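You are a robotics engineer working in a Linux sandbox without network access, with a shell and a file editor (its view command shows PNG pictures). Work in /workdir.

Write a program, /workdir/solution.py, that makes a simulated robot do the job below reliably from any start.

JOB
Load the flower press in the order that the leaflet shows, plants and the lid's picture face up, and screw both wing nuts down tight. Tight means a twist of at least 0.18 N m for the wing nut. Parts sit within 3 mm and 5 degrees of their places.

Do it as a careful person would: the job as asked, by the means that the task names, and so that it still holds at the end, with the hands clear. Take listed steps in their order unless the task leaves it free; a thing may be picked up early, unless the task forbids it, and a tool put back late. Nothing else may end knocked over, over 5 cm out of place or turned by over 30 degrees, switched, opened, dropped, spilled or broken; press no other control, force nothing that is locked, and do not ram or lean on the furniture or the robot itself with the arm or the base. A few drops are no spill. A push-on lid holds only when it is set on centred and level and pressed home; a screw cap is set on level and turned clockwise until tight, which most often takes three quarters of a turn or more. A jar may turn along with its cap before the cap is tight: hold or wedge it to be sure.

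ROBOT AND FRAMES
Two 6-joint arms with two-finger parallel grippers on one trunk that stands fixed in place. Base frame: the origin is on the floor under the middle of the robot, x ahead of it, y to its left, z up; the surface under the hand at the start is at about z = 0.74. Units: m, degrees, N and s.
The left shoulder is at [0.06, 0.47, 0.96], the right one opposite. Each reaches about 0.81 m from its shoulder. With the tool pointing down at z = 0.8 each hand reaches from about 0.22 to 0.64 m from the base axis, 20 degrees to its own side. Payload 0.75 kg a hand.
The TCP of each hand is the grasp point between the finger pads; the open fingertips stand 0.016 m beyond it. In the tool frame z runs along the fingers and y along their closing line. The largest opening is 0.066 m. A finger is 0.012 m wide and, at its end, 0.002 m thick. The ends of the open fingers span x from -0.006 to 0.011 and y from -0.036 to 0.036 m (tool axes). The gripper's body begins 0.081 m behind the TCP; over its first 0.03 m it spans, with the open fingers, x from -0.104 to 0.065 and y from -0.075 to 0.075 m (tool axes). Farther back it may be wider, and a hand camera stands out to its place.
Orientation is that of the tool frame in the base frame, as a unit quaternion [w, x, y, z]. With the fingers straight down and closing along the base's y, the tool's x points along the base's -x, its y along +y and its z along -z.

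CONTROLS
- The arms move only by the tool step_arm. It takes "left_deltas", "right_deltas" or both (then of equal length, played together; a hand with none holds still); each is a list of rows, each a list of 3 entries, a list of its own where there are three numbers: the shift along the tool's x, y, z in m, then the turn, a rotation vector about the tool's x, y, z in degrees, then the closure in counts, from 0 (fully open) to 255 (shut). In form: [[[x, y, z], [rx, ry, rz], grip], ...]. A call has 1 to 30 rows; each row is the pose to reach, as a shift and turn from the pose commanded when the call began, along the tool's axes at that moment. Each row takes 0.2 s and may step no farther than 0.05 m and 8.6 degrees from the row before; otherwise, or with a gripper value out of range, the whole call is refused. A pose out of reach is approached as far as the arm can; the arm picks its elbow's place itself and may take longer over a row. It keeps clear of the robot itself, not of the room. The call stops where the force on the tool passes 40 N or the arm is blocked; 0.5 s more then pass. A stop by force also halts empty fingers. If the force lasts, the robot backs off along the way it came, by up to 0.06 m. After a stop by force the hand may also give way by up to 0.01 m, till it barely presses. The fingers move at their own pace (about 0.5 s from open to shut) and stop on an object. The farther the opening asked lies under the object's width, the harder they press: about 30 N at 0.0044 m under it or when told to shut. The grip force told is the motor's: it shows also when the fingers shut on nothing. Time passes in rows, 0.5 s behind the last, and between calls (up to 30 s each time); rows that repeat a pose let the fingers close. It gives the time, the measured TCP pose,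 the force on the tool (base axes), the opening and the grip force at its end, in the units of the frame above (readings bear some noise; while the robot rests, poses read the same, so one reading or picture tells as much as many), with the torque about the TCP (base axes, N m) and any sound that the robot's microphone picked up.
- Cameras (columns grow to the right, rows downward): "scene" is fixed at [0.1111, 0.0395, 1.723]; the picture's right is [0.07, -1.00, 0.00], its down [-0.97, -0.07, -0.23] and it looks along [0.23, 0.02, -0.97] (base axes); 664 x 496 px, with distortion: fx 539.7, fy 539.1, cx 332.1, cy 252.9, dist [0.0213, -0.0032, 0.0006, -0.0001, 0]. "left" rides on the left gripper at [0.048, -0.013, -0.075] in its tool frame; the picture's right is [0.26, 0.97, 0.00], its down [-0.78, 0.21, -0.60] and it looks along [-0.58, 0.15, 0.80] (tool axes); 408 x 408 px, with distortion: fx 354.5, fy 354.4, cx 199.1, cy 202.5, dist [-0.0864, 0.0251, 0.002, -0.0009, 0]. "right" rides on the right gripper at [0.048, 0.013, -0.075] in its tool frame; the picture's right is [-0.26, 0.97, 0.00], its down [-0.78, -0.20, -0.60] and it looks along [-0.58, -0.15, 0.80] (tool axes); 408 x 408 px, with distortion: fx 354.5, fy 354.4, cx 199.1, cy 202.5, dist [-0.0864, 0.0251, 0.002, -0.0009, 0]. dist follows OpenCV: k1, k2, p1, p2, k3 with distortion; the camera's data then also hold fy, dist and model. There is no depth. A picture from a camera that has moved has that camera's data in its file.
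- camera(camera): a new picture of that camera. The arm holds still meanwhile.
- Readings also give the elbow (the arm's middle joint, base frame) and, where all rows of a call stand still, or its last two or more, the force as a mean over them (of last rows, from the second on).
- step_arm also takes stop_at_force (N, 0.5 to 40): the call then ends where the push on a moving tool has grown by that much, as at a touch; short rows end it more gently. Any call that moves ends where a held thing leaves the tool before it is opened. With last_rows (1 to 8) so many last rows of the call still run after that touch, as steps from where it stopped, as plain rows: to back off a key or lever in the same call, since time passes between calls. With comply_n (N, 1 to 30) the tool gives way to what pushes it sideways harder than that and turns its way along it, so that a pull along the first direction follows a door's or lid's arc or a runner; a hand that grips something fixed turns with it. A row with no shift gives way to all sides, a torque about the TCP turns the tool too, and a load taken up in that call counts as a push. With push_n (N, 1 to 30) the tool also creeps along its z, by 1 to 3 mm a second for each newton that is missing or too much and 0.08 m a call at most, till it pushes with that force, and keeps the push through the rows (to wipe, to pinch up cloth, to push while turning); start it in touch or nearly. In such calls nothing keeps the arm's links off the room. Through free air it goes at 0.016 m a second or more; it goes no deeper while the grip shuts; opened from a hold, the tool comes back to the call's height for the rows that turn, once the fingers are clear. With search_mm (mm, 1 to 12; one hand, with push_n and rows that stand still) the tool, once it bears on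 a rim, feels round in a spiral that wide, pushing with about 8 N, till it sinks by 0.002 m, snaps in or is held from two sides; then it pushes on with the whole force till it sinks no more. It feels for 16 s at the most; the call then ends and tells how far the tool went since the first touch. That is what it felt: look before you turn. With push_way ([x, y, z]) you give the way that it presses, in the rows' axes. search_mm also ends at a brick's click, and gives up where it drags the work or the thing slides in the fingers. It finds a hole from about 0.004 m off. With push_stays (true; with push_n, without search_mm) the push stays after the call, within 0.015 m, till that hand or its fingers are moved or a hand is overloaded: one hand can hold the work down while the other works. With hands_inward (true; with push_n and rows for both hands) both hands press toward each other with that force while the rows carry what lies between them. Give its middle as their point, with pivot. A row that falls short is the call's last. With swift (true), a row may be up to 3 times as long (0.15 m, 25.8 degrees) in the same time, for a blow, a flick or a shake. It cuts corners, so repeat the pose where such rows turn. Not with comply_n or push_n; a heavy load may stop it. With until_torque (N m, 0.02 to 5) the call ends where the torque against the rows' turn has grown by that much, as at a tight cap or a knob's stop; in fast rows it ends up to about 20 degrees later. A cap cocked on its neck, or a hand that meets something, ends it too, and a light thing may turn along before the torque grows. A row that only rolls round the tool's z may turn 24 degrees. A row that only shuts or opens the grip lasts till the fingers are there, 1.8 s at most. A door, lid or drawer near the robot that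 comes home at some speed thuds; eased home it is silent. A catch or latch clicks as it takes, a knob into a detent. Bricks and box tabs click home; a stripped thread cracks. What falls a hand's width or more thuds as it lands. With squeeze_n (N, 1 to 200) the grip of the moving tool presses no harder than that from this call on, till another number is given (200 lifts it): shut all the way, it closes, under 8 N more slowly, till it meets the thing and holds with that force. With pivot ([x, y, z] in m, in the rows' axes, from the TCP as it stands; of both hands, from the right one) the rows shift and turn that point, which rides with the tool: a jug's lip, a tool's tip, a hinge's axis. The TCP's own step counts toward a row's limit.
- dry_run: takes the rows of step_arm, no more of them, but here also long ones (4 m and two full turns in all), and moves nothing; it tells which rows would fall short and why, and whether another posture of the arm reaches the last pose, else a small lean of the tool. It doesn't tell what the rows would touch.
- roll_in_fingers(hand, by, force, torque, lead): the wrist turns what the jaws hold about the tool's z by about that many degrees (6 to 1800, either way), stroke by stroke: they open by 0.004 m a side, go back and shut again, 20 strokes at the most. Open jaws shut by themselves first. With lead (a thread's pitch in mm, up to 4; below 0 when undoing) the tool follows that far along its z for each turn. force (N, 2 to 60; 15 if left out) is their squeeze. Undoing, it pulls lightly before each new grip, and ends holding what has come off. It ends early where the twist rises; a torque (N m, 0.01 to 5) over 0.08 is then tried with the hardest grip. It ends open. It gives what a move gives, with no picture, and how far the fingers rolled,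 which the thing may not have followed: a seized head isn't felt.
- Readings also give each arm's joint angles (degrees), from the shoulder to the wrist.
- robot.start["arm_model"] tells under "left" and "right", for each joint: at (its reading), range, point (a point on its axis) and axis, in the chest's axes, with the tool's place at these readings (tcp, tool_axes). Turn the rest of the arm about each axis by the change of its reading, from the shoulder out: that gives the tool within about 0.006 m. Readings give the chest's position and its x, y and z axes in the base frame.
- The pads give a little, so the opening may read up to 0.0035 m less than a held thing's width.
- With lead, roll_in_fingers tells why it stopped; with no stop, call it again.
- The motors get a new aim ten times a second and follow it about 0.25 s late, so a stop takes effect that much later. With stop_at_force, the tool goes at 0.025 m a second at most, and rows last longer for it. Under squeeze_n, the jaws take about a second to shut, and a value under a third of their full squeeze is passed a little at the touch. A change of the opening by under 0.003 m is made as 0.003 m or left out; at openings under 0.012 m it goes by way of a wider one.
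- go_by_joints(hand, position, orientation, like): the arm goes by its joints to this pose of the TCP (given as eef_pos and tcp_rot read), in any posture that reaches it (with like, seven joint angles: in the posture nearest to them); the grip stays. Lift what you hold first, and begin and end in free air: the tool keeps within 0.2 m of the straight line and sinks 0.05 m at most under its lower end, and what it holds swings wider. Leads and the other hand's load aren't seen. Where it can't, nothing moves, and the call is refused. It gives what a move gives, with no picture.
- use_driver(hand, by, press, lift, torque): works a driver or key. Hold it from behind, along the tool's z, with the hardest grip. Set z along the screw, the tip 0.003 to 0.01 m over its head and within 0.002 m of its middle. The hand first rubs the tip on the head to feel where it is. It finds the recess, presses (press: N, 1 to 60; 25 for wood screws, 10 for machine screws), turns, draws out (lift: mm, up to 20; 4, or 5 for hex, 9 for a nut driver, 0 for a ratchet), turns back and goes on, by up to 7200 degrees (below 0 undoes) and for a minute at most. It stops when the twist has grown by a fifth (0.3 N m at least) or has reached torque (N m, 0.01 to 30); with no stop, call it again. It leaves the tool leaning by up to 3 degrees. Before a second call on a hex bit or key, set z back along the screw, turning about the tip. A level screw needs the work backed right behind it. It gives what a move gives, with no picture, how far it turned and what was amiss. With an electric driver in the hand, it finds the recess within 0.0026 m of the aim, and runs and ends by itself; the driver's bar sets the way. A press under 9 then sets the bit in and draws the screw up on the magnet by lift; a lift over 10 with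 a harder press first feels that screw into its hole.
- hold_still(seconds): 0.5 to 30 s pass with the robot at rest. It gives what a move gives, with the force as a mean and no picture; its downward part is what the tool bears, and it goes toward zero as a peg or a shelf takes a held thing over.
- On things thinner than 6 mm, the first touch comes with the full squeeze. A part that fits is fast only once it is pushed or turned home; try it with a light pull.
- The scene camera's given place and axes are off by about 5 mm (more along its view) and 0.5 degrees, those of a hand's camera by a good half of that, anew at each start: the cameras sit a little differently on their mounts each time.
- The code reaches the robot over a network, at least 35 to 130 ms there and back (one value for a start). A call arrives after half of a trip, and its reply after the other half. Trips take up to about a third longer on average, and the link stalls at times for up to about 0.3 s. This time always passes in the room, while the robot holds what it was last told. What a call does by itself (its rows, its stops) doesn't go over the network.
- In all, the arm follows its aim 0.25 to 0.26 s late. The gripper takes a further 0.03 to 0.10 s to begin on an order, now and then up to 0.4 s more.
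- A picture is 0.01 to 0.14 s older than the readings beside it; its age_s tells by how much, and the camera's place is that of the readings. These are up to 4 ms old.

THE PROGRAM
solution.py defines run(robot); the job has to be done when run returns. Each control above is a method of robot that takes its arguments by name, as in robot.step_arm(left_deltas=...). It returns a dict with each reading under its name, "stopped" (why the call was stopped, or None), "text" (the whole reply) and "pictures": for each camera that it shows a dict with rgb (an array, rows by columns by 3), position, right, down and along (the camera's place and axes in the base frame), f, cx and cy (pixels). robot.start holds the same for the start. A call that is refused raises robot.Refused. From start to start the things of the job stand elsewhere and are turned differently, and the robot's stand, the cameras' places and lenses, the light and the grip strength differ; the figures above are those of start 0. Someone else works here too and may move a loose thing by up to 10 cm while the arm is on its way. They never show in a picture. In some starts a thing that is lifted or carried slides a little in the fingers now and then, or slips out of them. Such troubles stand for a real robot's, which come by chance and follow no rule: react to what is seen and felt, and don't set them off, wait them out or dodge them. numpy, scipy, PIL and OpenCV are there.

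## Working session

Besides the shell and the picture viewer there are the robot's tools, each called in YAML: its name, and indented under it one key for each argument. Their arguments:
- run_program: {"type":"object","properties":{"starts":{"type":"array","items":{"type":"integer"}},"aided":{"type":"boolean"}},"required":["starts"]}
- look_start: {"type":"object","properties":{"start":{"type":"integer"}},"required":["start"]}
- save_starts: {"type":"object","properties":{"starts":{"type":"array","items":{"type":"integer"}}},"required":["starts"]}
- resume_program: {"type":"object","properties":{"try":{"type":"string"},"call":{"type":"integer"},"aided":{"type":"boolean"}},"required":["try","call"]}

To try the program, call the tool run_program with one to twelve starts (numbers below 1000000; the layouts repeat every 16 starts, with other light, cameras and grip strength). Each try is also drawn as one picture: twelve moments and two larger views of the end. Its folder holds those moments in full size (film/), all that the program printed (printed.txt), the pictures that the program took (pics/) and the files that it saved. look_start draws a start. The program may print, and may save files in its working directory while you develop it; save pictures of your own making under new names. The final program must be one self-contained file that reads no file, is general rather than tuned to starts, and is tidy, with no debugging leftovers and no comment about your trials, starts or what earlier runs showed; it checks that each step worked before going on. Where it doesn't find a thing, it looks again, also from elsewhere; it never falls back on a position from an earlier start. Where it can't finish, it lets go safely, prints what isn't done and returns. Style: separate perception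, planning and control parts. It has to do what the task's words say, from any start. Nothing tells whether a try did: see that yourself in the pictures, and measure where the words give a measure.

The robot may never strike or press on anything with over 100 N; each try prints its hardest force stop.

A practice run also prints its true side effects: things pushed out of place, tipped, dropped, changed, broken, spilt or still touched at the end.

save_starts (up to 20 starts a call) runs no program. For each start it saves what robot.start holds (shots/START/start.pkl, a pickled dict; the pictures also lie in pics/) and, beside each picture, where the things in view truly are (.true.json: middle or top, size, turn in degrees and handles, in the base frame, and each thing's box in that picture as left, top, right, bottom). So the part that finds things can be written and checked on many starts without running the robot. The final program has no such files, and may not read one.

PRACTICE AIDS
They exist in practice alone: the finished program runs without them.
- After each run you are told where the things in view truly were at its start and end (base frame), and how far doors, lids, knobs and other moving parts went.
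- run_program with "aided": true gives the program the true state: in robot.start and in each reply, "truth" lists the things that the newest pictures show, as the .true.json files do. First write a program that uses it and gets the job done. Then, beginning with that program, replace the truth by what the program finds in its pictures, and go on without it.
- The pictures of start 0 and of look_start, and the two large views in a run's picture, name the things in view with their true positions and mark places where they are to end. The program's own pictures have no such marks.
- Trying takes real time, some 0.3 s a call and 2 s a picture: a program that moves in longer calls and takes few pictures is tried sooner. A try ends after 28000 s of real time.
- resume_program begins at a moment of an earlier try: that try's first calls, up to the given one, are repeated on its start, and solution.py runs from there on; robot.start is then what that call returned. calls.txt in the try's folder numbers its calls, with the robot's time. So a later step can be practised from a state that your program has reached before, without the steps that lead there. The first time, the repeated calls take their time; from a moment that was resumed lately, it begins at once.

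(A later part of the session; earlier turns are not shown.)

```bash
cd /workdir && cat src/30_find.py src/40_scene.py
```

```text
# ======================================================================================================
# Perception II: finding things anywhere in pictures
# ======================================================================================================

# A colour is log(red / green), log(blue / green) and log(brightness), against the board's; then its tolerances
PALETTE = {"board": ((0, 0, 0), (0.06, 0.06, 0.4)),
           "table": ((-0.16, -0.28, 0.45), (0.06, 0.08, 0.35)),
           "wood": ((0.32, -0.63, 0.22), (0.08, 0.16, 0.33)),
           "white": ((0.04, -0.18, 0.95), (0.09, 0.15, 0.33)),
           "leaf": ((-0.23, -0.56, 0.42), (0.14, 0.22, 0.4)),
           "teal": ((-0.30, -0.21, 0.58), (0.11, 0.08, 0.38)),
           "petal": ((0.6, 0.6, 0.1), (0.45, 0.45, 0.55))}
USUAL_BOARD_COLOUR = np.array([-0.02, 0.08, 4.33])
RED = len(PALETTE)


def grid(x, y, step, z=0.0):
    """Points over a level oblong, in rows along y and columns along x."""
    columns, rows = np.meshgrid(np.arange(x[0], x[1] + step / 2, step), np.arange(y[0], y[1] + step / 2, step))
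    return np.dstack([columns, rows, np.full(rows.shape, z)])


class Pattern:
    """Patches of points in a thing's frame, each with a colour and how much that colour there speaks for the thing."""

    def __init__(self, *patches):
        self.points = np.vstack([points for points, _, _ in patches])
        self.colours = np.concatenate([np.full(len(p), list(PALETTE).index(colour)) for p, colour, _ in patches])
        self.weights = np.concatenate([np.full(len(p), weight / len(p)) for p, _, weight in patches])


def beside(shape, distance, every=2):
    """Points at a distance outside a slab's rim."""
    return (shape.points + distance * shape.normals)[shape.edge < 4][::every]


def plate_pattern(kind):
    shape = PLATES.get(kind, BASE)
    points = np.r_[grid((-0.063, 0.063), (-0.014, 0.014), 0.007).reshape(-1, 3), beside(shape, -0.004)]
    x, y = points[:, :2].T / MM
    if kind == "fern":
        outside = np.maximum(np.abs(y) - 19 * (65 - x) / 120, -55 - x)
    else:
        outside = np.min([np.hypot(x - flower, y) for flower in (-42, 0, 42)], 0) - 17
    ground, figure = {"pansy": ("white", "petal"), "fern": ("white", "leaf"), "lid": ("teal", "white")}.get(
        kind, ("wood", "wood"))
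    return Pattern((points[outside > 4], ground, 0.6), (points[outside < -3], figure, 0.4), (points, "board", -0.6),
                   (beside(shape, 0.005), ground, -0.4))


PATTERNS = {kind: plate_pattern(kind) for kind in list(PLATES) + ["base"]}
PATTERNS["kit"] = Pattern((apply(BOARD_PLACE, beside(BOARD, -0.008, 1)), "board", 0.6),
                          (apply(BOARD_PLACE, beside(BOARD, 0.008, 1)), "board", -0.6),
                          (beside(BASE, -0.006), "wood", 0.4), (beside(BASE, 0.008), "wood", -0.3))


class Sight:
    """A picture from a place that is taken as known: how like each colour its pixels are, where nothing hides them."""

    def __init__(self, view, screens):
        camera = view.camera.pose()
        self.view, self.screens, self.to_camera = copy.copy(view), screens, inverse(camera)
        self.view.camera = Thing(view.camera.belief, camera)
        pixels = grid((2, view.size[0] - 2), (2, view.size[1] - 2), 4)[..., :2]
        ground = self.view.on_level(pixels, REST_Z)
        clear = ~hidden(screens, camera[:3, 3], ground, 4 * MM)
        self.clear = cv2.resize(np.float32(clear.reshape(pixels.shape[:2])), view.size.tolist())
        self.clear[[0, -1]] = self.clear[:, [0, -1]] = 0
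        distances = np.linalg.norm(ground - camera[:3, 3], axis=1)
        smooth = cv2.GaussianBlur(view.image, (0, 0), 0.002 * view.focal[0] / np.percentile(distances, 25))
        red, green, blue = np.moveaxis(np.log(smooth + 8), -1, 0)
        colours = np.dstack([red - green, blue - green, (red + green + blue) / 3])
        on_table = clear & (np.linalg.norm(ground[:, :2] - WORK_MIDDLE, axis=1) < 0.3)
        colours -= self._board_colour(view.sample(pixels, colours).reshape(-1, 3)[on_table])
        maps = [np.exp(-0.5 * np.square((colours - mean) / width).sum(2)) for mean, width in PALETTE.values()]
        self.maps = np.float32(np.dstack(maps + [redness(view.image)]) * self.clear[..., None])

    @staticmethod
    def _board_colour(colours):
        """The colour that this camera gives the board, judged from samples that are mostly of board and table."""
        means, widths = np.transpose([PALETTE["board"], PALETTE["table"]], (1, 0, 2))
        offsets, board = (colours[:, None] - means).reshape(-1, 3), USUAL_BOARD_COLOUR
        for slack in (2, 1.5, 1):
            weights = np.exp(-0.5 * np.square((offsets - board) / (slack * widths.mean(0))).sum(1))
            board = (weights @ offsets + 10 * board) / (weights.sum() + 10)
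        return board


def likeness(sights, points, colours):
    """How like these colours the points look, on average over the sights that show them."""
    total, seen = 0, 0
    for sight in sights:
        pixels = np.clip(sight.view.pixels(apply(sight.to_camera, points)) + 0.5, 0, sight.view.size - 1).astype(int)
        total = total + sight.maps[pixels[..., 1], pixels[..., 0], colours]
        seen = seen + sight.clear[pixels[..., 1], pixels[..., 0]]
    return total / np.maximum(seen, 1)


def rating(sights, pattern, poses):
    """From 0 to 1: how well a pattern agrees with the sights at each of the poses."""
    points = pattern.points @ poses[:, :3, :3].transpose(0, 2, 1) + poses[:, None, :3, 3]
    return likeness(sights, points, pattern.colours) @ pattern.weights


def scan(sights, pattern, area, yaws, count):
    """The level poses over a grid of points at which a pattern agrees best with the sights, well apart."""
    step = area[0, 1, 0] - area[0, 0, 0]
    charts = {colour: np.float32(likeness(sights, area, colour)) for colour in set(pattern.colours)}
    reach = int(np.linalg.norm(pattern.points, axis=1).max() / step) + 1
    responses = []
    for yaw in yaws:
        columns, rows = np.rint(apply(turn(z=yaw), pattern.points)[:, :2] / step).astype(int).T + reach
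        kernels = np.zeros((len(PALETTE), 2 * reach + 1, 2 * reach + 1), np.float32)
        np.add.at(kernels, (pattern.colours, rows, columns), pattern.weights)
        responses.append(sum(cv2.filter2D(chart, -1, kernels[colour], borderType=cv2.BORDER_CONSTANT)
                             for colour, chart in charts.items()))
    response, best_yaw, poses = np.max(responses, 0), np.argmax(responses, 0), []
    for _ in range(count):
        cell = np.unravel_index(response.argmax(), response.shape)
        poses.append(frame(origin=area[cell]) @ turn(z=yaws[best_yaw[cell]]))
        response[np.all(np.abs(apply(inverse(poses[-1]), area)[..., :2]) < (0.11, 0.04), -1)] = -1
    return poses


def seek(sights, pattern, pose, deviations, rng):
    """The pose near a given one at which a pattern agrees best with the sights, and how well it does."""
    def score(poses, _):
        surprise = np.square(twists_from(pose, poses) / (deviations + 1e-9)).sum(1)
        return rating(sights, pattern, poses) - 0.002 * surprise

    stages = ((0, 25, 0.5), (0, 15, 0.3), (0, 10, 0.2), (0, 6, 0.1), (0, 4, 0.05), (0, 1, 0))
    factor = np.diag(deviations)
    return anneal(score, scattered(np.tile(pose, (1200, 1, 1)), factor, rng), factor, stages, rng, population=400)


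def red_spots(sights, area):
    """The middles of the red patches over a grid of points that are large enough for a nut, the largest first."""
    chart = cv2.GaussianBlur(np.float32(likeness(sights, area, RED)), (0, 0), 0.007 / (area[0, 1, 0] - area[0, 0, 0]))
    spots = []
    while chart.max() > 0.12:
        near = np.linalg.norm(area - area[np.unravel_index(chart.argmax(), chart.shape)], axis=2) < 0.028
        spots.append(chart[near] @ area[near] / chart[near].sum())
        chart[near] = 0
    return spots


class Silhouette:
    """The red patch around a spot of one sight, to be compared with nut poses."""

    SIZE = 72

    def __init__(self, sight, spot):
        self.view, self.to_camera = sight.view, sight.to_camera
        self.step = self.view.focal[0] * 0.080 / max(apply(self.to_camera, spot)[2], 0.05) / self.SIZE
        self.corner = self.view.project(spot) - self.step * (self.SIZE - 1) / 2
        pixels = self.corner + self.step * grid((0, self.SIZE - 1), (0, self.SIZE - 1), 1)[..., :2]
        behind = hidden(sight.screens, inverse(self.to_camera)[:3, 3], self.view.on_level(pixels, spot[2]))
        self.clear = (self.view.shows(pixels) & ~behind.reshape(pixels.shape[:2])) * 1.0
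        self.red = redness(self.view.sample(pixels)) * self.clear

    def worth(self):
        """How much of the nut this sight shows, and how finely."""
        return self.red.sum() * self.step

    def overlap(self, pose):
        """Intersection and union of the patch and a nut at this pose."""
        mask = np.zeros(self.red.shape, np.uint8)
        for solid in NUT.solids:
            corners = (self.view.pixels(apply(self.to_camera @ pose, solid.corners)) - self.corner) / self.step
            cv2.fillConvexPoly(mask, cv2.convexHull((corners * 16).astype(np.int32)), 1, shift=4)
        common = (mask * self.red).sum()
        return common, (mask * self.clear).sum() + self.red.sum() - common


def seek_nut(sights, poses, deviations, rng):
    """The pose of a nut, starting from some guesses, that best explains its red patches, and how well it does."""
    patches = [Silhouette(sight, apply(poses[0], NUT.middle)) for sight in sights]
    patches = sorted((patch for patch in patches if patch.clear.any()), key=Silhouette.worth)[-4:]
    centred = frame(origin=-NUT.middle)

    def score(candidates, _):
        counts = np.array([np.sum([(0, 1)] + [p.overlap(pose @ centred) for p in patches], 0) for pose in candidates])
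        return counts[:, 0] / counts[:, 1]

    stages = ((0, 20, 1.0), (0, 15, 0.7), (0, 10, 0.5), (0, 6, 0.3), (0, 4, 0.2), (0, 1, 0))
    pose, match = anneal(score, np.array(poses) @ inverse(centred), np.diag(deviations), stages, rng, population=240)
    return pose @ centred, match


def find_nut(sights, spot, rng):
    """The pose of a nut with its middle near a spot, and how well it explains the sights.

    Standing, lying and upside down are searched apart, as their silhouettes can be much alike.
    """
    found = []
    for attitudes in ([(0, 0)], [(118, 0), (96, 11), (96, -11), (60, 0)], [(140, 0), (180, 0)]):
        guesses = [frame(origin=spot) @ turn(z=yaw * DEG) @ turn(x=tilt * DEG) @ turn(z=roll * DEG)
                   @ frame(origin=-NUT.middle) for tilt, roll in attitudes for yaw in range(0, 360, 15)]
        found.append(seek_nut(sights, guesses, spread(3, 9), rng))
    return max(found, key=lambda entry: entry[1])


# ======================================================================================================
# Perception III: the scene as a whole
# ======================================================================================================

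SEATED = spread((0.6, 0.6, 0.2), (0.1, 0.1, 0.4))  # the play of a plate on the stack


class Scene:
    """The robot's hands and cameras, the kit, and the plates and nuts, all in one belief."""

    def __init__(self, start):
        self.belief, self.rng = Belief(), np.random.default_rng(0)
        self.hands = {}
        self.cameras = {"scene": Thing(self.belief, picture_pose(start["pictures"]["scene"]), spread(8, 0.6))}
        for side in SIDES:
            kinematics = Kinematics(start["arm_model"][side], np.array(start["chest position"]))
            self.hands[side] = Hand(self.belief, kinematics, kinematics.read(start, side))
            self.cameras[side] = self._hand_camera(side, start)
        self.board, self.base, self.fixtures, self.pieces = None, None, [], []
        self.stack, self.tight = [], []

    def _hand_camera(self, side, start):
        """A hand's camera, placed in the tool frame by where it sees its own fingers."""
        camera = Thing(self.belief, CAMERA_MOUNTS[side], spread((2.2, 1.6, 4), 0.3))
        fingers = Thing(self.belief, np.eye(4), shape=Fingers(side, start[side + "_finger_gap"]))
        fit = Fit(View(start["pictures"][side], camera), [fingers], list, (25, 15, 8, 4, 3, 2, 2))
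        fit.keep() if fit.share()[0] > 0.4 else fit.undo()
        camera.holder = self.hands[side]
        return camera

    def kit(self):
        """The kit's frame: the place of the base on the board."""
        return self.board.pose() @ inverse(BOARD_PLACE)

    def loose(self, *kinds):
        return [thing for thing in self.pieces if thing.kind in kinds and not thing.holder]

    def held(self, side):
        return [thing for thing in self.pieces if thing.holder is self.hands[side]]

    def mounted(self):
        return [thing for thing in self.pieces if thing.kind == "nut" and thing.holder is self.base]

    def press(self):
        return [self.base] + self.stack + self.mounted()

    def top(self):
        return (self.stack or [self.base])[-1]

    def marks(self):
        """What the press is known by: its base, and its top plate unless that is a card, which looks like the base."""
        return [self.base] + [plate for plate in self.stack[-1:] if plate.kind != "card"]

    def stack_height(self):
        return sum(plate.shape.thickness for plate in self.stack)

    def nut_on(self, bolt):
        """The nut that sits on a bolt, or None."""
        return next((nut for nut in self.mounted() if nut.local()[0, 3] * HOLES[bolt, 0] > 0), None)

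    def play_under(self, nut):
        """How high over the stack a nut stands on its bolt."""
        return nut.local()[2, 3] - self.stack_height()

    def slabs(self, ignore=()):
        return [(thing.shape, thing.pose()) for thing in self.fixtures + self.pieces
                if thing.kind != "nut" and not thing.carried() and thing not in ignore]

    def screens(self, hands=True):
        """Everything that can hide something, with its owner."""
        things = [thing for thing in self.fixtures + self.pieces if thing is not self.board]
        return ([(thing, part) for thing in things for part in thing.parts()]
                + [(None, part) for hand in self.hands.values() if hands for part in hand.parts()])

    def sight(self, view):
        leaflet = [(LEAFLET, self.kit())] if self.board else []
        return Sight(view, leaflet + [part for hand in self.hands.values() for part in hand.parts()])

    def vague(self, camera):
        return np.sqrt(np.diag(self.belief.doubt(camera))[3:].max()) > 0.5 * DEG

    def register(self, view, without=()):
        """Correct the belief by a picture. Gives the fit, or None where the picture agrees too little with it.

        A plate or nut that is not where it was believed to be is left out, so that it misleads nothing else.
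        """
        unseen = set(self.stack).difference(self.marks()).union(without)
        things = [thing for thing in self.fixtures + self.pieces if thing not in unseen]
        landmarks = [thing for thing in things if thing.kind not in ("rest", "nut") and not thing.carried()]
        near = view.camera.pose()[2, 3] < TABLE_Z + 0.2
        reaches = (14, 8, 5, 3, 2) if near else (8, 5, 3, 2, 1.5)
        for search in [True] if self.vague(view.camera) else [False, True]:
            guess = search_camera(view, landmarks, self.rng) if search else None
            fit = Fit(view, things, self.screens, reaches, guess)
            lost = [thing for thing in things if thing in self.pieces + [self.base]
                    and fit.support[thing][0] < 0.3 * fit.support[thing][1] - 3]
            if 0 < len(lost) <= 3:
                fit.undo()
                fit = Fit(view, [thing for thing in things if thing not in lost], self.screens, reaches, guess)
            share, count = fit.share()
            if share > 0.45 and count > 25:
                fit.keep()
                return fit
            fit.undo()
        return None

    def find_kit(self, view):
        """Look for the board with the base on it. Tells whether it was found."""
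        sights, area = [self.sight(view)], grid((0.1, 0.9), (-0.6, 0.7), 0.005, BASE_Z)
        pose = scan(sights, PATTERNS["kit"], area, np.arange(-135, -44, 3) * DEG, 1)[0]
        pose, match = seek(sights, PATTERNS["kit"], pose, spread((4, 4, 0), (0, 0, 1.5)), self.rng)
        if match < 0.35:
            return False
        self.board = Thing(self.belief, pose @ BOARD_PLACE, spread((20, 20, 0), (0, 0, 3)), shape=BOARD, kind="board")
        on_board = inverse(BOARD_PLACE)
        self.base = Thing(self.belief, on_board, spread((0.2, 0.2, 0.05), (0.02, 0.02, 0.1)), self.board, BASE, "base")
        self.fixtures = [self.board, self.base]
        self.fixtures += [Thing(self.belief, on_board @ place, None, self.board, REST, "rest") for place in REST_PLACES]
        Fit(sights[0].view, self.fixtures[:2], self.screens, (4, 3, 2))
        for thing in self.fixtures[:2]:
            thing.anchor, self.belief.mean[thing.own] = thing.local(), 0
        return True

    def _area(self):
        middle = self.board.pose()[:2, 3]
        return grid(middle[0] + np.array([-0.3, 0.3]), middle[1] + np.array([-0.42, 0.42]), 0.004, REST_Z + 0.003)

    def _add(self, kind, pose, deviations):
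        self.pieces.append(Thing(self.belief, pose, deviations, shape=PLATES.get(kind, NUT), kind=kind))
        return self.pieces[-1]

    def _fit_to(self, sights, things):
        """Fit the outlines of some slabs to sights. Gives the share of them that was found, the ends counting half."""
        counts = np.array([[0, 1], [0, 1]])
        for sight in sights if things else ():
            screens = [(None, part) for part in sight.screens]
            fit = Fit(sight.view, things, lambda: screens + self.screens(hands=False), (4, 3, 2, 1.5))
            fit.keep()
            for edges in fit.edges:
                long = np.isin(edges.edge, (1, 3))
                counts += [(fit.agreeing[edges.thing][part].sum(), part.sum()) for part in (long, ~long)]
        return np.mean(counts[:, 0] / counts[:, 1])

    def find_press(self, sights):
        """Put the press where its outline fits the sights best. Tells whether it is seen."""
        def state():
            return self.belief.mean.copy(), self.belief.covariance.copy(), self.base.anchor

        before, best = state(), (0.55, state(), False)
        for pose in self._press_guesses(sights):
            self.move_press(pose, 2)
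            best = max(best, (self._fit_to(sights, self.marks()), state(), True), key=lambda entry: entry[0])
            self.belief.mean, self.belief.covariance, self.base.anchor = copy.deepcopy(before)
            if best[0] > 0.8:
                break
        _, (self.belief.mean, self.belief.covariance, self.base.anchor), seen = best
        return seen

    def _press_guesses(self, sights):
        """Poses that the press may have: the one it had, then those that the colours of its top speak for."""
        was, top = self.base.pose(), self.marks()[-1]
        pattern, start = PATTERNS[top.kind], top.pose()
        yield was
        for reach in (1, 4):
            yield seek(sights, pattern, start, reach * spread((10, 10, 0), (0, 0, 7)), self.rng)[0] @ inverse(start) @ was
        for pose in scan(sights, pattern, self._area(), heading(start) + np.arange(-88, 89, 8) * DEG, 4):
            pose[2, 3] = start[2, 3]
            yield seek(sights, pattern, pose, spread((8, 8, 0), (0, 0, 5)), self.rng)[0] @ inverse(start) @ was

    def move_press(self, pose, doubt):
        """Take the press as standing on the board at about this pose, within a doubt in millimetres."""
        level = shift(*pose[:2, 3], BASE_Z) @ turn(z=heading(pose))
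        self.base.put(level, spread((doubt, doubt, 0.05), (0.02, 0.02, 0.7 * doubt)), self.board)

    def find_plates(self, sights):
        """Find afresh the plates that are not yet counted to the stack; first the lid, which may cover others."""
        self.pieces = [thing for thing in self.pieces if thing in self.stack or thing.kind == "nut"]
        wanted = LEAFLET_ORDER[len(self.stack):]
        for kind in dict.fromkeys(reversed(wanted)):
            found = sorted(self._candidates(sights, kind, wanted.count(kind) + 1), key=lambda entry: -entry[0])
            self.pieces += [plate for _, plate in found[:wanted.count(kind)]]
        self._fit_to(sights, self.loose(*PLATES))
        for plate in self.loose(*PLATES):
            self._settle(plate)

    def _candidates(self, sights, kind, count):
        """Plates of a kind that both colours and edges speak for, each with its merit."""
        shape, guesses = PLATES[kind], []
        seat = self.base.pose() @ shift(z=self.stack_height() + shape.thickness)
        for pose in scan(sights, PATTERNS[kind], self._area(), np.arange(0, 360, 8) * DEG, count):
            over_press = np.linalg.norm((pose - seat)[:2, 3]) < 0.04
            pose[2, 3] = seat[2, 3] + 0.010 if over_press else REST_Z + shape.thickness
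            pose, match = seek(sights, PATTERNS[kind], pose, spread((5, 5, 16 if over_press else 6), 5), self.rng)
            backward = kind != "fern" and pose[:3, 0] @ seat[:3, 0] < 0
            guesses.append((pose @ turn(z=np.pi * backward), spread(3, 3), match, over_press))
        if kind == LEAFLET_ORDER[len(self.stack)]:
            guesses.append((seat, SEATED, rating(sights, PATTERNS[kind], seat[None])[0], True))
        found, best_over_press = [], []
        for pose, deviations, match, over_press in guesses:
            if match > 0.45 and not (over_press and kind == self.top().kind):
                plate = Thing(self.belief, pose, deviations, shape=shape, kind=kind)
                share = self._fit_to(sights, [plate])
                underside = apply(raised(plate.pose(), -shape.thickness), shape.border)
                sunk = (floor(self.slabs(self.loose(*PLATES)), underside) - underside[:, 2]).max()
                if share > (0.6 if over_press else 0.4) and sunk < (0.003 if over_press else 0.010):
                    (best_over_press if over_press else found).append((match + share - 0.3 * over_press, plate))
        return found + sorted(best_over_press, key=lambda entry: entry[0])[-1:]

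    def find_resting_plates(self, sight):
        """Find the plates that lie squarely on rests. One sight is enough for that, as their height is known."""
        for place in REST_PLACES:
            options = [(kind, self.kit() @ place @ shift(z=PLATES[kind].thickness)) for kind in PLATES]
            found = [(kind, *seek([sight], PATTERNS[kind], pose, spread((4, 4, 0), (0, 0, 3)), self.rng))
                     for kind, pose in options]
            kind, pose, match = max(found, key=lambda entry: entry[2])
            if match > 0.65:
                self._add(kind, pose, spread((5, 5, 0.3), (0.3, 0.2, 2)))

    def _settle(self, plate):
        """A plate that is seen to lie about level on the table, the board or a rest, does so exactly."""
        pose = plate.pose()
        under = floor(self.slabs(self.pieces), apply(pose, np.r_[plate.shape.border, ring(0.005, 4)])).max()
        height = under + plate.shape.thickness
        if abs(pose[2, 3] - height) < 2.5 * MM and slant(pose) < 3.5 * DEG and under < REST_Z + MM:
            plate.put(shift(*pose[:2, 3], height) @ turn(z=heading(pose)), spread((2, 2, 0.4), (0.3, 0.2, 1)))
        else:
            plate.put(pose, spread(2, (3, 3, 1.5)))

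    def seat(self, plate):
        """Count a plate to the stack if it is the next one and lies flat on the stack. Tells whether it does."""
        local, height = inverse(self.base.pose()) @ plate.pose(), self.stack_height() + plate.shape.thickness
        place = shift(z=height) @ turn(z=np.pi * (local[0, 0] < 0))
        seated = (plate.kind == LEAFLET_ORDER[len(self.stack)]
                  and np.abs(apply(local, HOLES) - apply(place, HOLES)).max() < 2.5 * MM)
        if seated:
            pose = self.base.pose() @ shift(*local[:2, 3], height) @ turn(z=heading(local))
            plate.put(pose, SEATED, self.base)
            self.stack.append(plate)
        return seated

    def find_nuts(self, sights):
        """Find afresh, and roughly, the nuts that are not yet tight."""
        self.pieces = [thing for thing in self.pieces if thing.kind != "nut" or thing in self.tight]
        area = self._area()
        area[..., 2] = floor(self.slabs(), area.reshape(-1, 3)).reshape(area.shape[:2]) + 0.008
        found = [find_nut(sights, spot, self.rng) for spot in red_spots(sights, area)[:4]]
        for pose, match in sorted(found, key=lambda entry: -entry[1]):
            others = [thing.pose()[:3, 3] for thing in self.pieces if thing.kind == "nut"]
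            if match > 0.35 and len(others) < 2 and all(np.linalg.norm(pose[:3, 3] - other) > 0.025 for other in others):
                self._add("nut", pose, spread(3, 15))

    def examine_nut(self, nut, sights):
        """Find from close sights just how a nut lies or stands. One that stands on a bolt belongs to the press."""
        pose, match = find_nut(sights, apply(nut.pose(), NUT.middle), self.rng)
        if match < 0.55:
            raise Trouble("a nut is not where it was")
        nut.put(pose, spread(1.2, 4))
        bolts = np.linalg.norm((apply(self.base.pose(), HOLES) - pose[:3, 3])[:, :2], axis=1)
        under = floor(self.slabs(), pose[None, :3, 3])[0]
        if slant(pose) < 15 * DEG and bolts.min() < 3 * MM:
            self.mount(nut, bolts.argmin(), pose)
        elif slant(pose) < 15 * DEG and abs(pose[2, 3] - under) < 2.5 * MM:
            nut.put(shift(*pose[:2, 3], under) @ turn(z=heading(pose)), spread((1, 1, 0.2), (0.3, 0.3, 3)))

    def mount(self, nut, bolt, pose):
        """Take a nut as standing on a bolt, with about the height and heading of a pose."""
        local = inverse(self.base.pose()) @ pose
        height = np.clip(local[2, 3], self.stack_height(), BOLT_Z - BASE_Z)
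        nut.put(self.base.pose() @ shift(*HOLES[bolt, :2], height) @ turn(z=heading(local)),
                spread((0.4, 0.4, 0.6), (0.6, 0.6, 4)), self.base)

    def drag_press(self, nut, bolt, pose):
        """Take a nut as standing on a bolt at a pose, and the press as having gone there with it."""
        self.move_press(shift(*(pose[:3, 3] - apply(self.base.pose(), HOLES[bolt]))[:2]) @ self.base.pose(), 1)
        self.mount(nut, bolt, pose)

    def follow_nut(self, nut, bolt, view):
        """Find a nut that is being screwed down. How far the press has turned under it is left open."""
        height = nut.pose()[2, 3]
        if not self._search(nut, nut.pose(), [self.sight(view)]):
            raise Trouble("the nut is not where it was")
        self.register(view, without=[thing for thing in self.press() if thing is not nut])
        self.drag_press(nut, bolt, raised(nut.pose(), height - nut.pose()[2, 3]))

    def follow(self, views, doubts):
        """Correct the poses of things that may have moved by these doubts; search for those that fit no picture."""
        for thing, deviations in doubts.items():
            thing.loosen(deviations)
        before = {thing: thing.local() for thing in doubts}
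        lost = self._unconfirmed(doubts, views)
        for thing in lost:
            start = thing.holder.pose() @ before[thing] if thing.holder else before[thing]
            if not self._search(thing, start, [self.sight(view) for view in views]):
                raise Trouble("the %s is not where it was" % thing.kind)
        if lost:
            self._unconfirmed(lost, views)

    def _unconfirmed(self, things, views):
        """Register pictures, and give the things that some of them miss and none of them shows."""
        fits, lost = [self.register(view) for view in views], []
        for thing in things:
            shown = self.marks() + self.mounted() if thing is self.base else [thing]
            verdicts = [fit.verdict(part) if fit else False for fit in fits for part in shown]
            if False in verdicts and True not in verdicts:
                lost.append(thing)
        return lost

    def _search(self, thing, start, sights):
        """Search for a thing near a pose. Tells whether it was found."""
        if thing is self.base:
            return self.find_press(sights)
        wide = spread(5, 10) if thing.carried() else spread((5, 5, 0.5), (1, 1, 6))
        if thing.kind == "nut":
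            guesses = [start] + list(scattered(np.tile(start, (200, 1, 1)), np.diag(1.5 * wide), self.rng))
            pose, match = seek_nut(sights, guesses, 0.5 * wide, self.rng)
        else:
            pose, match = seek(sights, PATTERNS[thing.kind], start, wide, self.rng)
        if match > 0.55:
            thing.put(pose, 0.3 * wide, thing.holder)
        return match > 0.55
```

```bash
cd /workdir && cat src/50_plan.py src/55_plan_plates.py src/57_plan_nuts.py
```

```text
# ======================================================================================================
# Planning I: room to move, ways through it and places to look from
# ======================================================================================================

TRUNK_SKIN = skin(TRUNK)


class Room:
    """What one arm has to keep clear of, as things stand. The other arm may be given a planned posture."""

    def __init__(self, scene, side, ignore=(), other_q=None, other_arm=True):
        self.scene, self.side, self.hand, self.ignore = scene, side, scene.hands[side], ignore
        self.load = [(solid, thing.local()) for thing in scene.held(side) for solid in thing.shape.solids]
        other = scene.hands[OTHER[side]]
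        self.other = other.parts(other_q) if other_arm else []
        self.other += [(solid, other.pose(other_q) @ thing.local())
                       for thing in scene.held(OTHER[side]) for solid in thing.shape.solids if other_arm]
        self.other_skin = skin(self.other) if other_arm else np.array([[0, 0, 9.0]])
        things = [thing for thing in scene.fixtures + scene.pieces if not thing.carried() and thing not in ignore]
        self.points = [np.array([[0, 0, 9.0]])]
        self.points += [apply(thing.pose(), thing.shape.rim) for thing in things if thing.kind != "board"]
        self.solids = [part for thing in things for part in thing.parts()]
        self.slabs = scene.slabs(ignore)
        self.leaflet = [(LEAFLET, scene.kit())] if scene.board else []
        if scene.base in things:
            self.points.append(skin([(bolt, scene.base.pose()) for bolt in BOLTS]))
        self.points = np.vstack(self.points)

    def near_work(self, parts):
        """The gap between some parts and the table with what lies on it."""
        corners = np.vstack([apply(pose, solid.corners) for solid, pose in parts])
        return min(corners[:, 2].min() - TABLE_Z, clearance(self.solids, corners), clearance(parts, self.points))

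    def fits(self, q, gap, fingers=MM):
        """Whether the hand can work at a posture: the fingers close to things, all else well clear."""
        parts = self.hand.parts(q, gap)
        return (self.near_trunk(q) > 0 and self.near_work(parts[:2]) > fingers and self.near_work(parts[2:]) > 0.006
                and self.near_rest(parts) > 0)

    def near_trunk(self, q):
        """The room that is left between the gripper and the robot's own trunk, as the robot reckons it."""
        parts = gripper_parts(self.hand.kinematics.forward(q), OPEN_GAP)
        return min(clearance(TRUNK, skin(parts)), clearance(parts, TRUNK_SKIN)) - 0.008

    def near_rest(self, parts):
        """The room that is left beyond a safe distance from the leaflet and the other arm."""
        points = skin(parts)
        gap = min(clearance(parts, self.other_skin), clearance(self.other, points)) - 0.02
        return min(gap, clearance(self.leaflet, points) - 0.005)

    def gap(self, q):
        tool = self.hand.pose(q)
        parts = self.hand.parts(q) + [(solid, tool @ pose) for solid, pose in self.load]
        return min(self.near_work(parts), self.near_rest(parts), self.near_trunk(q))

    def straight(self, start, end):
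        """The least gap on the way between two postures, along which all joints turn evenly."""
        count = int(np.abs(end - start).max() / (4 * DEG)) + 3
        return min(self.gap(q) for q in between(start, end, np.linspace(0, 1, count)[1:]))

    def route(self, goal, margin=0.02):
        """Postures to pass on the way to a goal, the goal included."""
        start, kinematics = self.hand.q, self.hand.kinematics
        margin = min(margin, self.gap(start) - MM, self.gap(goal) - MM)
        if self.straight(start, goal) > margin:
            return [goal]
        for attempt in range(60):
            stops = []
            for q in (start, goal):
                tool = self.hand.pose(q)
                inward = unit((kinematics.shoulder - tool[:3, 3]) * [1, 1, 0])
                size = 0.05 + 0.004 * attempt
                away = size * (UP * self.scene.rng.uniform(0.4, 1) + inward * self.scene.rng.uniform(0.1, 1))
                stops.append(self.hand.posture(frame(origin=away + self.scene.rng.normal(0, size / 5, 3)) @ tool))
            if all(q is not None for q in stops):
                way = [start] + stops + [goal]
                if all(self.straight(a, b) > margin for a, b in zip(way, way[1:])):
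                    return way[1:]
        raise Trouble("no free way for the %s arm" % self.side)


def camera_poses(target, distances, elevations):
    """Poses of an upright or rolled camera that looks at a target."""
    for distance, elevation, azimuth, roll in itertools.product(distances, elevations, range(-160, 161, 20),
                                                                (0, -45, 45)):
        yield (frame(origin=target) @ turn(z=azimuth * DEG) @ turn(y=(90 + elevation) * DEG)
               @ turn(z=(roll - 90) * DEG) @ shift(z=-distance))


def viewpoint(room, points, distances, elevations, liking=None):
    """A posture from which the hand's camera sees as many of the points as it can."""
    hand, mount = room.hand, room.scene.cameras[room.side].local()
    options = []
    for camera in camera_poses(points.mean(0), distances, elevations):
        tool = camera @ inverse(mount)
        q = hand.posture(tool, margin=1.0)
        if q is not None:
            local = apply(inverse(camera), points)
            seen = np.all(np.abs(local[:, :2]) < 0.54 * local[:, 2:], 1)
            seen &= ~hidden(room.other + gripper_parts(tool, hand.gap)[:2], camera[:3, 3], points, 3 * MM)
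            cost = np.linalg.norm(camera[:3, 3] - points.mean(0)) + 0.03 * np.linalg.norm(q - hand.q)
            options.append((seen.mean() - cost + (liking(camera) if liking else 0), q))
    for _, q in sorted(options, key=lambda option: -option[0]):
        if room.gap(q) > 0.018:
            return q
    return None


def survey_views(scene, side, scatter):
    """What a hand looks at in a survey, from what distances and elevations: its own half, the other, the middle."""
    own = -1 if side == "left" else 1
    views = [((0.13 * own, -0.05), (0.17, 0.17), (0.40, 0.45), (55, 65, 75)),
             ((-0.10 * own, -0.06), (0.15, 0.16), (0.40, 0.46, 0.52), (45, 55, 65)),
             ((0, -0.01), (0.11, 0.10), (0.28, 0.33), (50, 62))]
    for middle, size, distances, elevations in views:
        points = grid((-1, 1), (-1, 1), 0.5).reshape(-1, 3) * [*size, 0] + [*middle + scene.rng.normal(0, scatter, 2), 0]
        yield apply(scene.kit(), points), distances, elevations


def watching_view(thing, pose):
    """What the other hand looks at while a thing is put on the bolts, and from what distances and elevations."""
    if thing.kind == "nut":
        return pose[:3, 3] + np.r_[ring(0.02, 8, 0.03), ring(0.02, 8)], (0.2, 0.25, 0.3, 0.36, 0.42), (25, 35, 45)
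    base = shift(*pose[:2, 3], BASE_Z) @ turn(z=heading(pose))
    return np.r_[apply(pose, thing.shape.points), apply(base, BASE.points)], (0.24, 0.29, 0.34, 0.4), (35, 45, 58)


def parking_posture(scene, side):
    """A posture away from the work, in which the arm hides least of it from the scene camera."""
    hand, sign = scene.hands[side], 1 if side == "left" else -1
    middle = scene.board.pose()[:2, 3] if scene.board else WORK_MIDDLE
    work = grid((-0.2, 0.2), (-0.3, 0.3), 0.05, BOARD_Z).reshape(-1, 3) + [*middle, 0]
    tools = [shift(0.22, 0.47 * sign, 1.0) @ DOWN, shift(0.05, 0.22 * sign, 1.0) @ turn(z=-sign * np.pi / 2) @ DOWN]
    postures = [hand.kinematics.posture(tool) for tool in tools]
    hides = [hidden(hand.parts(q), scene.cameras["scene"].anchor[:3, 3], work).mean() for q in postures]
    return postures[int(hides[1] < hides[0] - 0.04)]


# ======================================================================================================
# Planning II: which plate to move, where to, and how to hold it
# ======================================================================================================

UNLOADABLE = 50.0  # the cost of a place from which no hand can load a plate


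class Grip:
    """A way to hold a thing: the hand, the tool's pose in the thing's frame, where the thing is to go, its width."""

    def __init__(self, side, tool, goal=None, width=PLATE_WIDTH, cost=0.0):
        self.side, self.tool, self.goal, self.width, self.cost = side, tool, goal, width, cost


@functools.lru_cache(None)
def plate_grips(shape, care):
    """Tool poses across a plate's width, each with its cost, the cheapest first.

    A lean or a place off the middle gives reach, and costs the more, the more care the plate needs at its goal.
    """
    thick, grips = shape.thickness > 0.008, []
    depths = [(0.010, 0), (0.007, 1), (0.004, 4)] if thick else [
        (shape.thickness + extra, cost) for extra, cost in ((0.004, 0), (0.002, 1.5), (-0.0002, 5))]
    for lean, offset, half_turn, (depth, cost) in itertools.product(range(-56, 57, 8), range(-75, 76, 15),
                                                                    (0, np.pi), depths):
        tip = shift(offset * MM, 0, 0.0058 * abs(np.sin(lean * DEG)) - depth)
        grips.append((cost + care * ((lean / 28) ** 2 + (offset / (22 if thick else 45)) ** 2),
                      tip @ turn(y=lean * DEG) @ turn(z=half_turn) @ DOWN @ frame(origin=-FINGERTIP)))
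    return sorted(grips, key=lambda grip: grip[0])


def working_postures(hand, tool, height=0.05):
    """The postures at a pose and above it, or None if one of them is out of reach."""
    low = hand.posture(tool, margin=0.6)
    high = None if low is None else hand.posture(raised(tool, height), margin=0.0)
    return None if high is None else (low, high)


def plan_carry(scene, plate, goals, start=None, ignore=(), care=1.0):
    """The best grip with which one hand takes a plate to one of the goals, or None. Each goal comes with a cost."""
    best, least, start = None, np.inf, plate.pose() if start is None else start
    rooms = [Room(scene, side, ignore=[plate, *ignore], other_arm=False) for side in SIDES]
    for (cost, tool), room in itertools.product(plate_grips(plate.shape, care), rooms):
        if not goals or cost + min(extra for extra, _ in goals) > least:
            break
        picking, strain = working_postures(room.hand, start @ tool), room.hand.kinematics.strain
        on_surface = plate.kind != "lid" and apply(tool, FINGERTIP)[2] > -plate.shape.thickness
        placings = [(working_postures(room.hand, raised(goal @ tool, 0.004)), goal, cost + extra)
                    for extra, goal in goals if picking and cost + extra < least]
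        placings = [(total + 0.5 * strain(picking[0]) + (0.5 + care) * strain(placing[0]), placing[0], goal)
                    for placing, goal, total in placings if placing]
        placings = sorted((entry for entry in placings if entry[0] < least), key=lambda entry: entry[0])
        if placings and room.fits(picking[0], OPEN_GAP, -0.7 * MM if on_surface else MM) \
                and room.fits(picking[1], OPEN_GAP):
            for total, q, goal in placings:
                if total < least and room.fits(q, OPEN_GAP, 0):
                    best, least = Grip(room.side, tool, goal, cost=total), total
    return best


def plan_load(scene, plate, start=None):
    """The grip that takes a plate onto the stack. Blotters keep their direction; cards and the lid have none."""
    seat = scene.base.pose() @ shift(z=scene.stack_height() + plate.shape.thickness)
    return plan_carry(scene, plate, [(0, seat)] + [(0, seat @ turn(z=np.pi))] * (plate.kind in ("card", "lid")), start)


def intruders(scene, shape, pose, margin=0.0):
    """The loose things that stand over the top face of a slab or a margin around it, the highest first."""
    found = []
    for thing in scene.loose("nut", *PLATES):
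        points = apply(inverse(pose) @ thing.pose(), thing.shape.rim)
        over = np.all(np.abs(points[:, :2]) < np.array([shape.length, shape.width]) / 2 + margin, 1)
        if np.any(points[over, 2] > MM):
            found.append(thing)
    return sorted(found, key=lambda thing: -thing.pose()[2, 3])


def on_rest(scene, plate):
    """Whether a plate lies squarely on one of the rests."""
    offs = [inverse(scene.kit() @ place) @ plate.pose() for place in REST_PLACES]
    return any(np.abs(off[:2, 3]).max() < 0.012 and abs(off[0, 0]) > np.cos(8 * DEG)
               and abs(off[2, 3] - plate.shape.thickness) < 1.5 * MM for off in offs)


def lay_bys(scene, plate):
    """Free level poses in which a plate can wait, each with its cost.

    They lie on a rest or across two; the lid, which is thick enough to be taken from there, may lie on the table.
    """
    places = [(0, place) for place in REST_PLACES] + [(0.5, shift(0, *place[1:3, 3])) for place in REST_PLACES[:3]]
    places += [(1.5, shift(x, y, TABLE_Z - BASE_Z) @ turn(z=np.pi / 2))
               for x in (-0.29, 0.29) for y in (-0.11, -0.03) if plate.kind == "lid"]
    all_seen = len(scene.loose(*PLATES)) + len(scene.stack) == len(LEAFLET_ORDER)
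    for cost, place in places:
        spot = scene.kit() @ place
        there = np.linalg.norm((spot - plate.pose())[:2, 3]) < 0.01 and slant(plate.pose()) < DEG
        press = apply(inverse(spot) @ scene.base.pose(), BASE.rim)
        taken = set(intruders(scene, plate.shape, raised(spot, -0.012), 0.008)) - ({plate} if all_seen else set())
        if not (there or taken or np.all(np.abs(press[:, :2]) < (0.095, 0.042), 1).any()):
            yield cost, spot @ shift(z=plate.shape.thickness)


def plan_put_aside(scene, plate):
    """The grip that takes a plate to a lay-by, or None. Its cost includes that of loading the plate from there."""
    goals = []
    for (cost, pose), half_turn in itertools.product(lay_bys(scene, plate), (0, np.pi)):
        onward = plan_load(scene, plate, pose @ turn(z=half_turn))
        goals.append((cost + (onward.cost if onward else UNLOADABLE), pose @ turn(z=half_turn)))
    return plan_carry(scene, plate, goals, care=0.4)


# ======================================================================================================
# Planning III: how to stand a nut up, which hand turns it, and where the press stands for that
# ======================================================================================================

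WINGS_WIDTH, HUB_WIDTH, LEEWAY = 0.040, 0.012, 0.010
TURNING_REACH = 0.575  # up to here, seen from above, a hand works well straight down
FINGER_ROOM = np.array([(x, y, 0) for x in (-0.031, 0.031) for y in (-0.011, 0, 0.011)])  # around an upright nut
LANE = 0.030  # so far the press can slide toward either row of rests


def pad_margin(points):
    """How far points of the tool frame lie inside the rim of the finger pads."""
    back = FINGERTIP[2] - points[..., 2]
    return np.minimum(back, 0.00575 + 0.18 * back - np.abs(points[..., 0] - FINGERTIP[0]))


def tool_axes(closing, lean):
    along = rotation(closing * lean) @ unit(closing * closing[2] - UP)
    return np.c_[np.cross(closing, along), closing, along]


def tip_grip(room, pose, axes):
    """A tool pose that closes on both wing tips of a nut, as well inside the pads as the floor lets it."""
    tips, across = apply(pose, NUT.TIPS), unit(np.cross(axes[:, 1], UP))
    down = unit(axes[:, 1] * axes[2, 1] - UP)
    offsets = np.array([a * across + d * down for a in range(-8, 9) for d in np.arange(0, 9, 0.25)]) * MM
    origins = tips.mean(0) - axes @ FINGERTIP + offsets
    ends = [(x, side * (WINGS_WIDTH / 2 + y), 0.016) for x in (-0.002, 0.0095) for side in (-1, 1)
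            for y in (0, LEEWAY / 2 + 0.002)]
    corners = (origins[:, None] + ends @ axes.T).reshape(-1, 3)
    clear = (corners[:, 2] - floor(room.slabs, corners, MM)).reshape(len(origins), -1).min(1) > 0.3 * MM
    margins = np.where(clear, pad_margin((tips - origins[:, None]) @ axes).min(1), -1)
    best = (np.minimum(margins, 0.0055) - 0.01 * np.linalg.norm(offsets, axis=1)).argmax()
    return frame(axes, origins[best]), margins[best]


def workable(room, tool, width):
    """The cost of working at a tool pose with the fingers a little wider than this, or None if that cannot be."""
    postures = working_postures(room.hand, tool, 0.04)
    if postures and room.fits(postures[0], width + LEEWAY, 0.1 * MM) and room.fits(postures[1], width + LEEWAY):
        return 0.5 * room.hand.kinematics.strain(postures[0]) + (slant(tool @ DOWN) / (35 * DEG)) ** 2
    return None


def wing_grips(room, pose):
    """Workable grips on a nut's wing tips."""
    grips, wings = [], pose[:3, 0]
    slope = np.arcsin(wings[2])
    slopes = {slope - np.clip(slope, -ease, ease) for ease in (0, 7 * DEG, 14 * DEG)} if abs(slope) > 4 * DEG else {0}
    for sign, lean in itertools.product((1, -1), range(-54, 55, 6)):
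        closings = [sign * (np.cos(s) * unit(wings * [1, 1, 0]) + np.sin(s) * UP) for s in slopes]
        tool, margin = max((tip_grip(room, pose, tool_axes(c, lean * DEG)) for c in closings), key=lambda g: g[1])
        cost = workable(room, tool, WINGS_WIDTH) if margin > -0.3 * MM else None
        if cost is not None:
            grips.append(Grip(room.side, inverse(pose) @ tool, None, WINGS_WIDTH, cost + 2 / (1 + margin / MM)))
    return grips


def hub_grips(room, pose):
    """Workable grips on a nut's hub: on its flanks if it stands; if it lies, on its two ends above the wings."""
    standing = slant(pose) < 10 * DEG
    closing, width = (pose[:3, 1], HUB_WIDTH + 0.004) if standing else (pose[:3, 2], HUB_WIDTH)
    grips = []
    for sign, lean in itertools.product((1, -1), range(-40, 41, 10)) if abs(closing[2]) < 0.55 else ():
        axes = tool_axes(sign * closing, lean * DEG)
        fingertip = apply(pose, (0, 0, HUB_WIDTH / 2)) + (0.001 if standing else -0.003) * axes[:, 2]
        tool = frame(axes, fingertip - axes @ FINGERTIP)
        cost = workable(room, tool, width)
        if cost is not None and (standing or abs(axes[:, 0] @ pose[:3, 1]) < 0.35):
            grips.append(Grip(room.side, inverse(pose) @ tool, None, width, cost + 4))
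    return grips


def free_spots(room):
    """Level places, beside the lane of the press, where a nut has room around it."""
    others = [thing.pose()[:3, 3] for thing in room.scene.loose("nut") if thing not in room.ignore]
    spots = []
    for x, y in itertools.product((-0.2, -0.14, -0.085, 0, 0.085, 0.14, 0.2), (-0.21, -0.175, -0.131, -0.087)):
        around = apply(room.scene.kit(), np.r_[[[x, y, 0]], ring(0.0125, 8) + [x, y, 0]])
        heights = floor(room.slabs, around)
        level = np.ptp(heights) < 0.5 * MM and heights[0] < REST_Z + 0.5 * MM
        if level and floor(room.slabs, around, 0.008).max() < heights[0] + 0.5 * MM:
            spot = np.r_[around[0, :2], heights[0]]
            if all(np.linalg.norm(other - spot) > 0.06 for other in others):
                spots.append(spot)
    return spots


def resting_on(spot, attitude):
    """The pose of a nut in this attitude that just touches the floor, with its middle over a spot."""
    middle = attitude[:3, :3] @ NUT.middle
    return frame(attitude[:3, :3], spot - [middle[0], middle[1], apply(attitude, NUT.corners)[:, 2].min()])


def upright_goals(room, turner, most):
    """Upright poses for a nut, each with its cost; best are those in reach of the hand that is to turn it.

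    A nut that leans a little drops onto its foot, so leans of up to most degrees are allowed.
    """
    goals = []
    for spot in free_spots(room):
        reach, narrow = room.scene.hands[turner].distance(spot), spot[2] > BOARD_Z + MM
        cost = 2 * abs(reach - 0.42) + (3 + 20 * (reach - TURNING_REACH)) * (reach > TURNING_REACH - 0.015)
        for yaw in np.arange(0, 360, 15) * DEG:
            if floor(room.slabs, spot + apply(turn(z=yaw), FINGER_ROOM)).max() < spot[2] + 3 * MM:
                goals += [(cost + (lean / (8 if narrow else 12)) ** 2 + narrow,
                           resting_on(spot, turn(z=yaw) @ turn(x=lean * DEG))) for lean in range(-most, most + 1, 7)]
    return goals


def lying_goals(room, turner):
    """Poses of a nut lying on its hub, each with its cost; best point their wings to the hand that is to turn it."""
    goals, hand = [], room.scene.hands[turner]
    for spot, yaw in itertools.product(free_spots(room), range(0, 360, 30)):
        pose = resting_on(spot, turn(z=yaw * DEG) @ turn(x=90 * DEG))
        toward = pose[:3, 2] @ unit((hand.kinematics.shoulder - spot) * [1, 1, 0])
        if spot[2] < BOARD_Z + MM:
            goals.append((6 * abs(hand.distance(spot) - 0.48) + 1 - toward, pose))
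    return goals


def set_downs(room, grips, goals):
    """For each goal that can be reached, the cheapest of some grips on a nut with that goal; the cheapest first."""
    costs, poses = np.array([cost for cost, _ in goals]), np.array([pose for _, pose in goals]).reshape(-1, 4, 4)
    palm, arm, pairs = np.vstack([solid.corners for solid in PALM]), room.hand.kinematics, []
    for grip in grips:
        tools = poses @ grip.tool
        corners = palm @ tools[:, :3, :3].transpose(0, 2, 1) + tools[:, None, :3, 3]
        wrists = tools[:, :3, :3] @ arm.wrist_in_tool + tools[:, :3, 3]
        hopeful = ((corners[..., 2].min(1) > TABLE_Z + 0.005) & (TRUNK[0][0].distance(corners).min(1) > 0)
                   & (np.linalg.norm(wrists - arm.shoulder, axis=1) < arm.upper + arm.fore))
        leans = np.arccos(np.clip(-tools[:, 2, 2], -1, 1))
        pairs += [(grip.cost + costs[i] + (leans[i] / (35 * DEG)) ** 2, grip, i) for i in np.flatnonzero(hopeful)]
    reached = set()
    for cost, grip, i in sorted(pairs, key=lambda pair: pair[0]):
        tool = raised(poses[i] @ grip.tool, MM)
        if i not in reached and room.hand.posture(tool, margin=1.0) is not None \
                and workable(room, tool, grip.width) is not None:
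            reached.add(i)
            yield Grip(room.side, grip.tool, poses[i], grip.width, cost)


def plan_nut_move(scene, nut, turner):
    """The next pick and place on the way to having a nut upright for the hand that is to turn it, or None.

    A nut that cannot be stood up well from where it lies is first laid where, and how, it can.
    """
    rooms = [Room(scene, side, ignore=[nut], other_arm=False) for side in SIDES]

    def moves(pose, goals):
        return heapq.merge(*[set_downs(room, wing_grips(room, pose) + hub_grips(room, pose), goals) for room in rooms],
                           key=lambda grip: grip.cost)

    upright = upright_goals(rooms[0], turner, 21)
    direct = next(moves(nut.pose(), upright), None)
    for grip in () if direct else itertools.islice(moves(nut.pose(), lying_goals(rooms[0], turner)), 30):
        spot = np.r_[apply(grip.goal, NUT.middle)[:2], apply(grip.goal, NUT.corners)[:, 2].min()]
        at_rest = [resting_on(spot, frame(grip.goal[:3, :3]) @ turn(x=6 * DEG) @ turn(z=roll * DEG)) for roll in (11, -11)]
        if all(next(moves(pose, upright), None) for pose in at_rest):
            return grip
    return direct or next(moves(nut.pose(), upright_goals(rooms[0], turner, 28)), None)


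def upright_grips(side, yaw, width, height):
    """The two grips from straight above on an upright nut, with the fingertips at a height over its foot."""
    return [Grip(side, shift(z=height) @ turn(z=yaw + half_turn) @ DOWN @ frame(origin=-FINGERTIP), width=width)
            for half_turn in (0, np.pi)]


def plan_nut_pick(scene, nut, side):
    """The grip with which a hand takes a loose nut to a bolt; None unless it stands upright beside the lane."""
    room, pose = Room(scene, side, ignore=[nut], other_arm=False), nut.pose()
    if slant(pose) > 6 * DEG or abs(apply(inverse(scene.kit()), pose[:3, 3])[1]) < 0.075:
        return None
    costs = [(workable(room, pose @ grip.tool, grip.width), grip)
             for grip in upright_grips(side, 90 * DEG, WINGS_WIDTH, 0.0055)]
    return min((entry for entry in costs if entry[0] is not None), key=lambda entry: entry[0], default=(0, None))[1]


def wind_at(hand, tool):
    q = hand.posture(tool)
    return -np.inf if q is None else hand.kinematics.wind(q)


def plan_nut_start(scene, nut, bolt, side):
    """The pose of a held nut on a bolt's tip, in the base's frame, at which the wrist is wound well back."""
    def cost(place):
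        return abs(wind_at(scene.hands[side], scene.base.pose() @ place @ inverse(nut.local())) - 135 * DEG)

    return min((shift(*HOLES[bolt, :2], BOLT_Z - BASE_Z) @ turn(z=yaw * DEG) for yaw in range(0, 360, 10)), key=cost)


def plan_wound_grip(scene, nut, side):
    """The grip on the hub of a nut on its bolt, from just over the lid, that leaves the wrist the longer stroke.

    The fingers stand ahead of the wings and close to them, so that they cannot slip round.
    """
    grips = upright_grips(side, -22 * DEG, HUB_WIDTH + 0.003, 0.0035 - scene.play_under(nut))
    return max(grips, key=lambda grip: wind_at(scene.hands[side], nut.pose() @ grip.tool))


def turning_side(scene):
    """The hand that turns the nuts."""
    return min(SIDES, key=lambda side: scene.hands[side].distance(scene.kit()[:3, 3]))


def out_of_bounds(scene, bolt, base):
    """How far a bolt of a press at a pose stands beyond the turning hand's reach, or beyond the board's support."""
    spot = apply(base, HOLES[bolt])
    overhang = abs(apply(inverse(scene.kit()), spot)[0]) - BOARD.points[:, 0].max() + 0.015
    return max(scene.hands[turning_side(scene)].distance(spot) - TURNING_REACH, overhang)


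def plan_turning_place(scene, bolt):
    """The place in the kit's frame where the press stands for work on a bolt; if possible one that suits both bolts."""
    def cost(place):
        own, other = (max(out_of_bounds(scene, number, scene.kit() @ place) + 0.012, 0) for number in (bolt, 1 - bolt))
        return np.linalg.norm(place[:3, 3]) + 100 * own + (other > 0)

    return min((shift(x, y) for x in np.arange(-17, 18) * 0.01 for y in (0, -LANE / 2, -LANE)), key=cost)


def plan_slide(scene, goal):
    """A grip on the lid that slides the press toward a pose, as far as one hand can, or None."""
    lid, start = scene.stack[-1], scene.base.pose()
    for share in (1, 0.5):
        end = nudged(start, twist_to(goal, start) * [share, share, 0, 0, 0, 1])
        grip = plan_carry(scene, lid, [(0, end @ lid.local())], ignore=[scene.base] + scene.stack)
        if grip:
            return grip
    return None
```

```bash
cd /workdir && ls runs | tail -12; grep -v "pic \|aim\|miss" runs/045_start24/log.txt | cut -c1-170 | grep -n "STROKE\|SCREW\|->\|!!\|TEXT" | tail -60 | cut -c1-200
```

```text
038_start2
038_start4
039_start2
040_start17
040_start18
040_start20
040_start24
041_start24
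042_start24
043_start24
044_start24
045_start24
5: 739 1744    -> True
16: 774 1819  SCREW_DOWN 1 left 0.0016
18: 777 1828    -> True
20: 783 1836    STROKE 
26: 787 1857    -> False
28: 793 1868    -> True
32: 802 1879    STROKE 
34: 803 1887      TEXT stopped in row 19 (left hand): the torque grew by the amount asked; the commanded pose is now the measured one
70: 838 1936    -> False
75: 855 1964    STROKE 
79: 857 1975    -> False
81: 863 1986    -> True
84: 871 1996    STROKE 
89: 874 2012    -> False
91: 882 2024    -> True
92: 882 2024  SCREW_DOWN 0 left -inf
99: 899 2049    STROKE 
103: 902 2064      TEXT stopped in row 12 (left hand): the torque grew by the amount asked; the commanded pose is now the measured one
108: 906 2068    -> True
110: 914 2081    -> True
113: 917 2100  SCREW_DOWN 1 left -inf
119: 936 2129    STROKE 
124: 939 2144    -> False
126: 945 2155    -> True
129: 953 2165    STROKE 
134: 956 2179    -> False
136: 962 2190    -> True
141: 971 2201    STROKE 
146: 974 2217    -> False
148: 980 2228    -> True
152: 987 2237    STROKE 
157: 990 2252    -> False
159: 996 2264    -> True
163:1003 2273    STROKE 
168:1006 2287    -> False
170:1012 2299    -> True
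174:1020 2309    STROKE 
179:1023 2325    -> False
181:1029 2336    -> True
184:1034 2343    STROKE 
186:1035 2348      TEXT stopped in row 11 (left hand): the torque grew by the amount asked; the commanded pose is now the measured one
195:1043 2358    -> True
197:1051 2370    -> True
209:1065 2449  SCREW_DOWN 1 left -inf
216:1083 2474    STROKE 
218:1084 2475      TEXT stopped in row 3 (left hand): the torque grew by the amount asked; the commanded pose is now the measured one
226:1091 2484    -> True
228:1099 2495    -> True
234:1107 2521  SCREW_DOWN 0 left -inf
242:1124 2543    STROKE 
244:1125 2544      TEXT stopped in row 3 (left hand): the torque grew by the amount asked; the commanded pose is now the measured one
251:1131 2552    -> True
253:1139 2564    -> True
264:1153 2633  SCREW_DOWN 0 left -inf
270:1167 2652    STROKE 
272:1168 2653      TEXT stopped in row 3 (left hand): the torque grew by the amount asked; the commanded pose is now the measured one
277:1172 2658    -> True
278:1173 2661    TEXT left hand out of reach, approached as far as the arm can: row 1 (row 1: the arm can't take that pose from this posture; short by 0.0 m and 4.0 degrees)
279:1173 2661    !! the left arm fell short of a pose
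```

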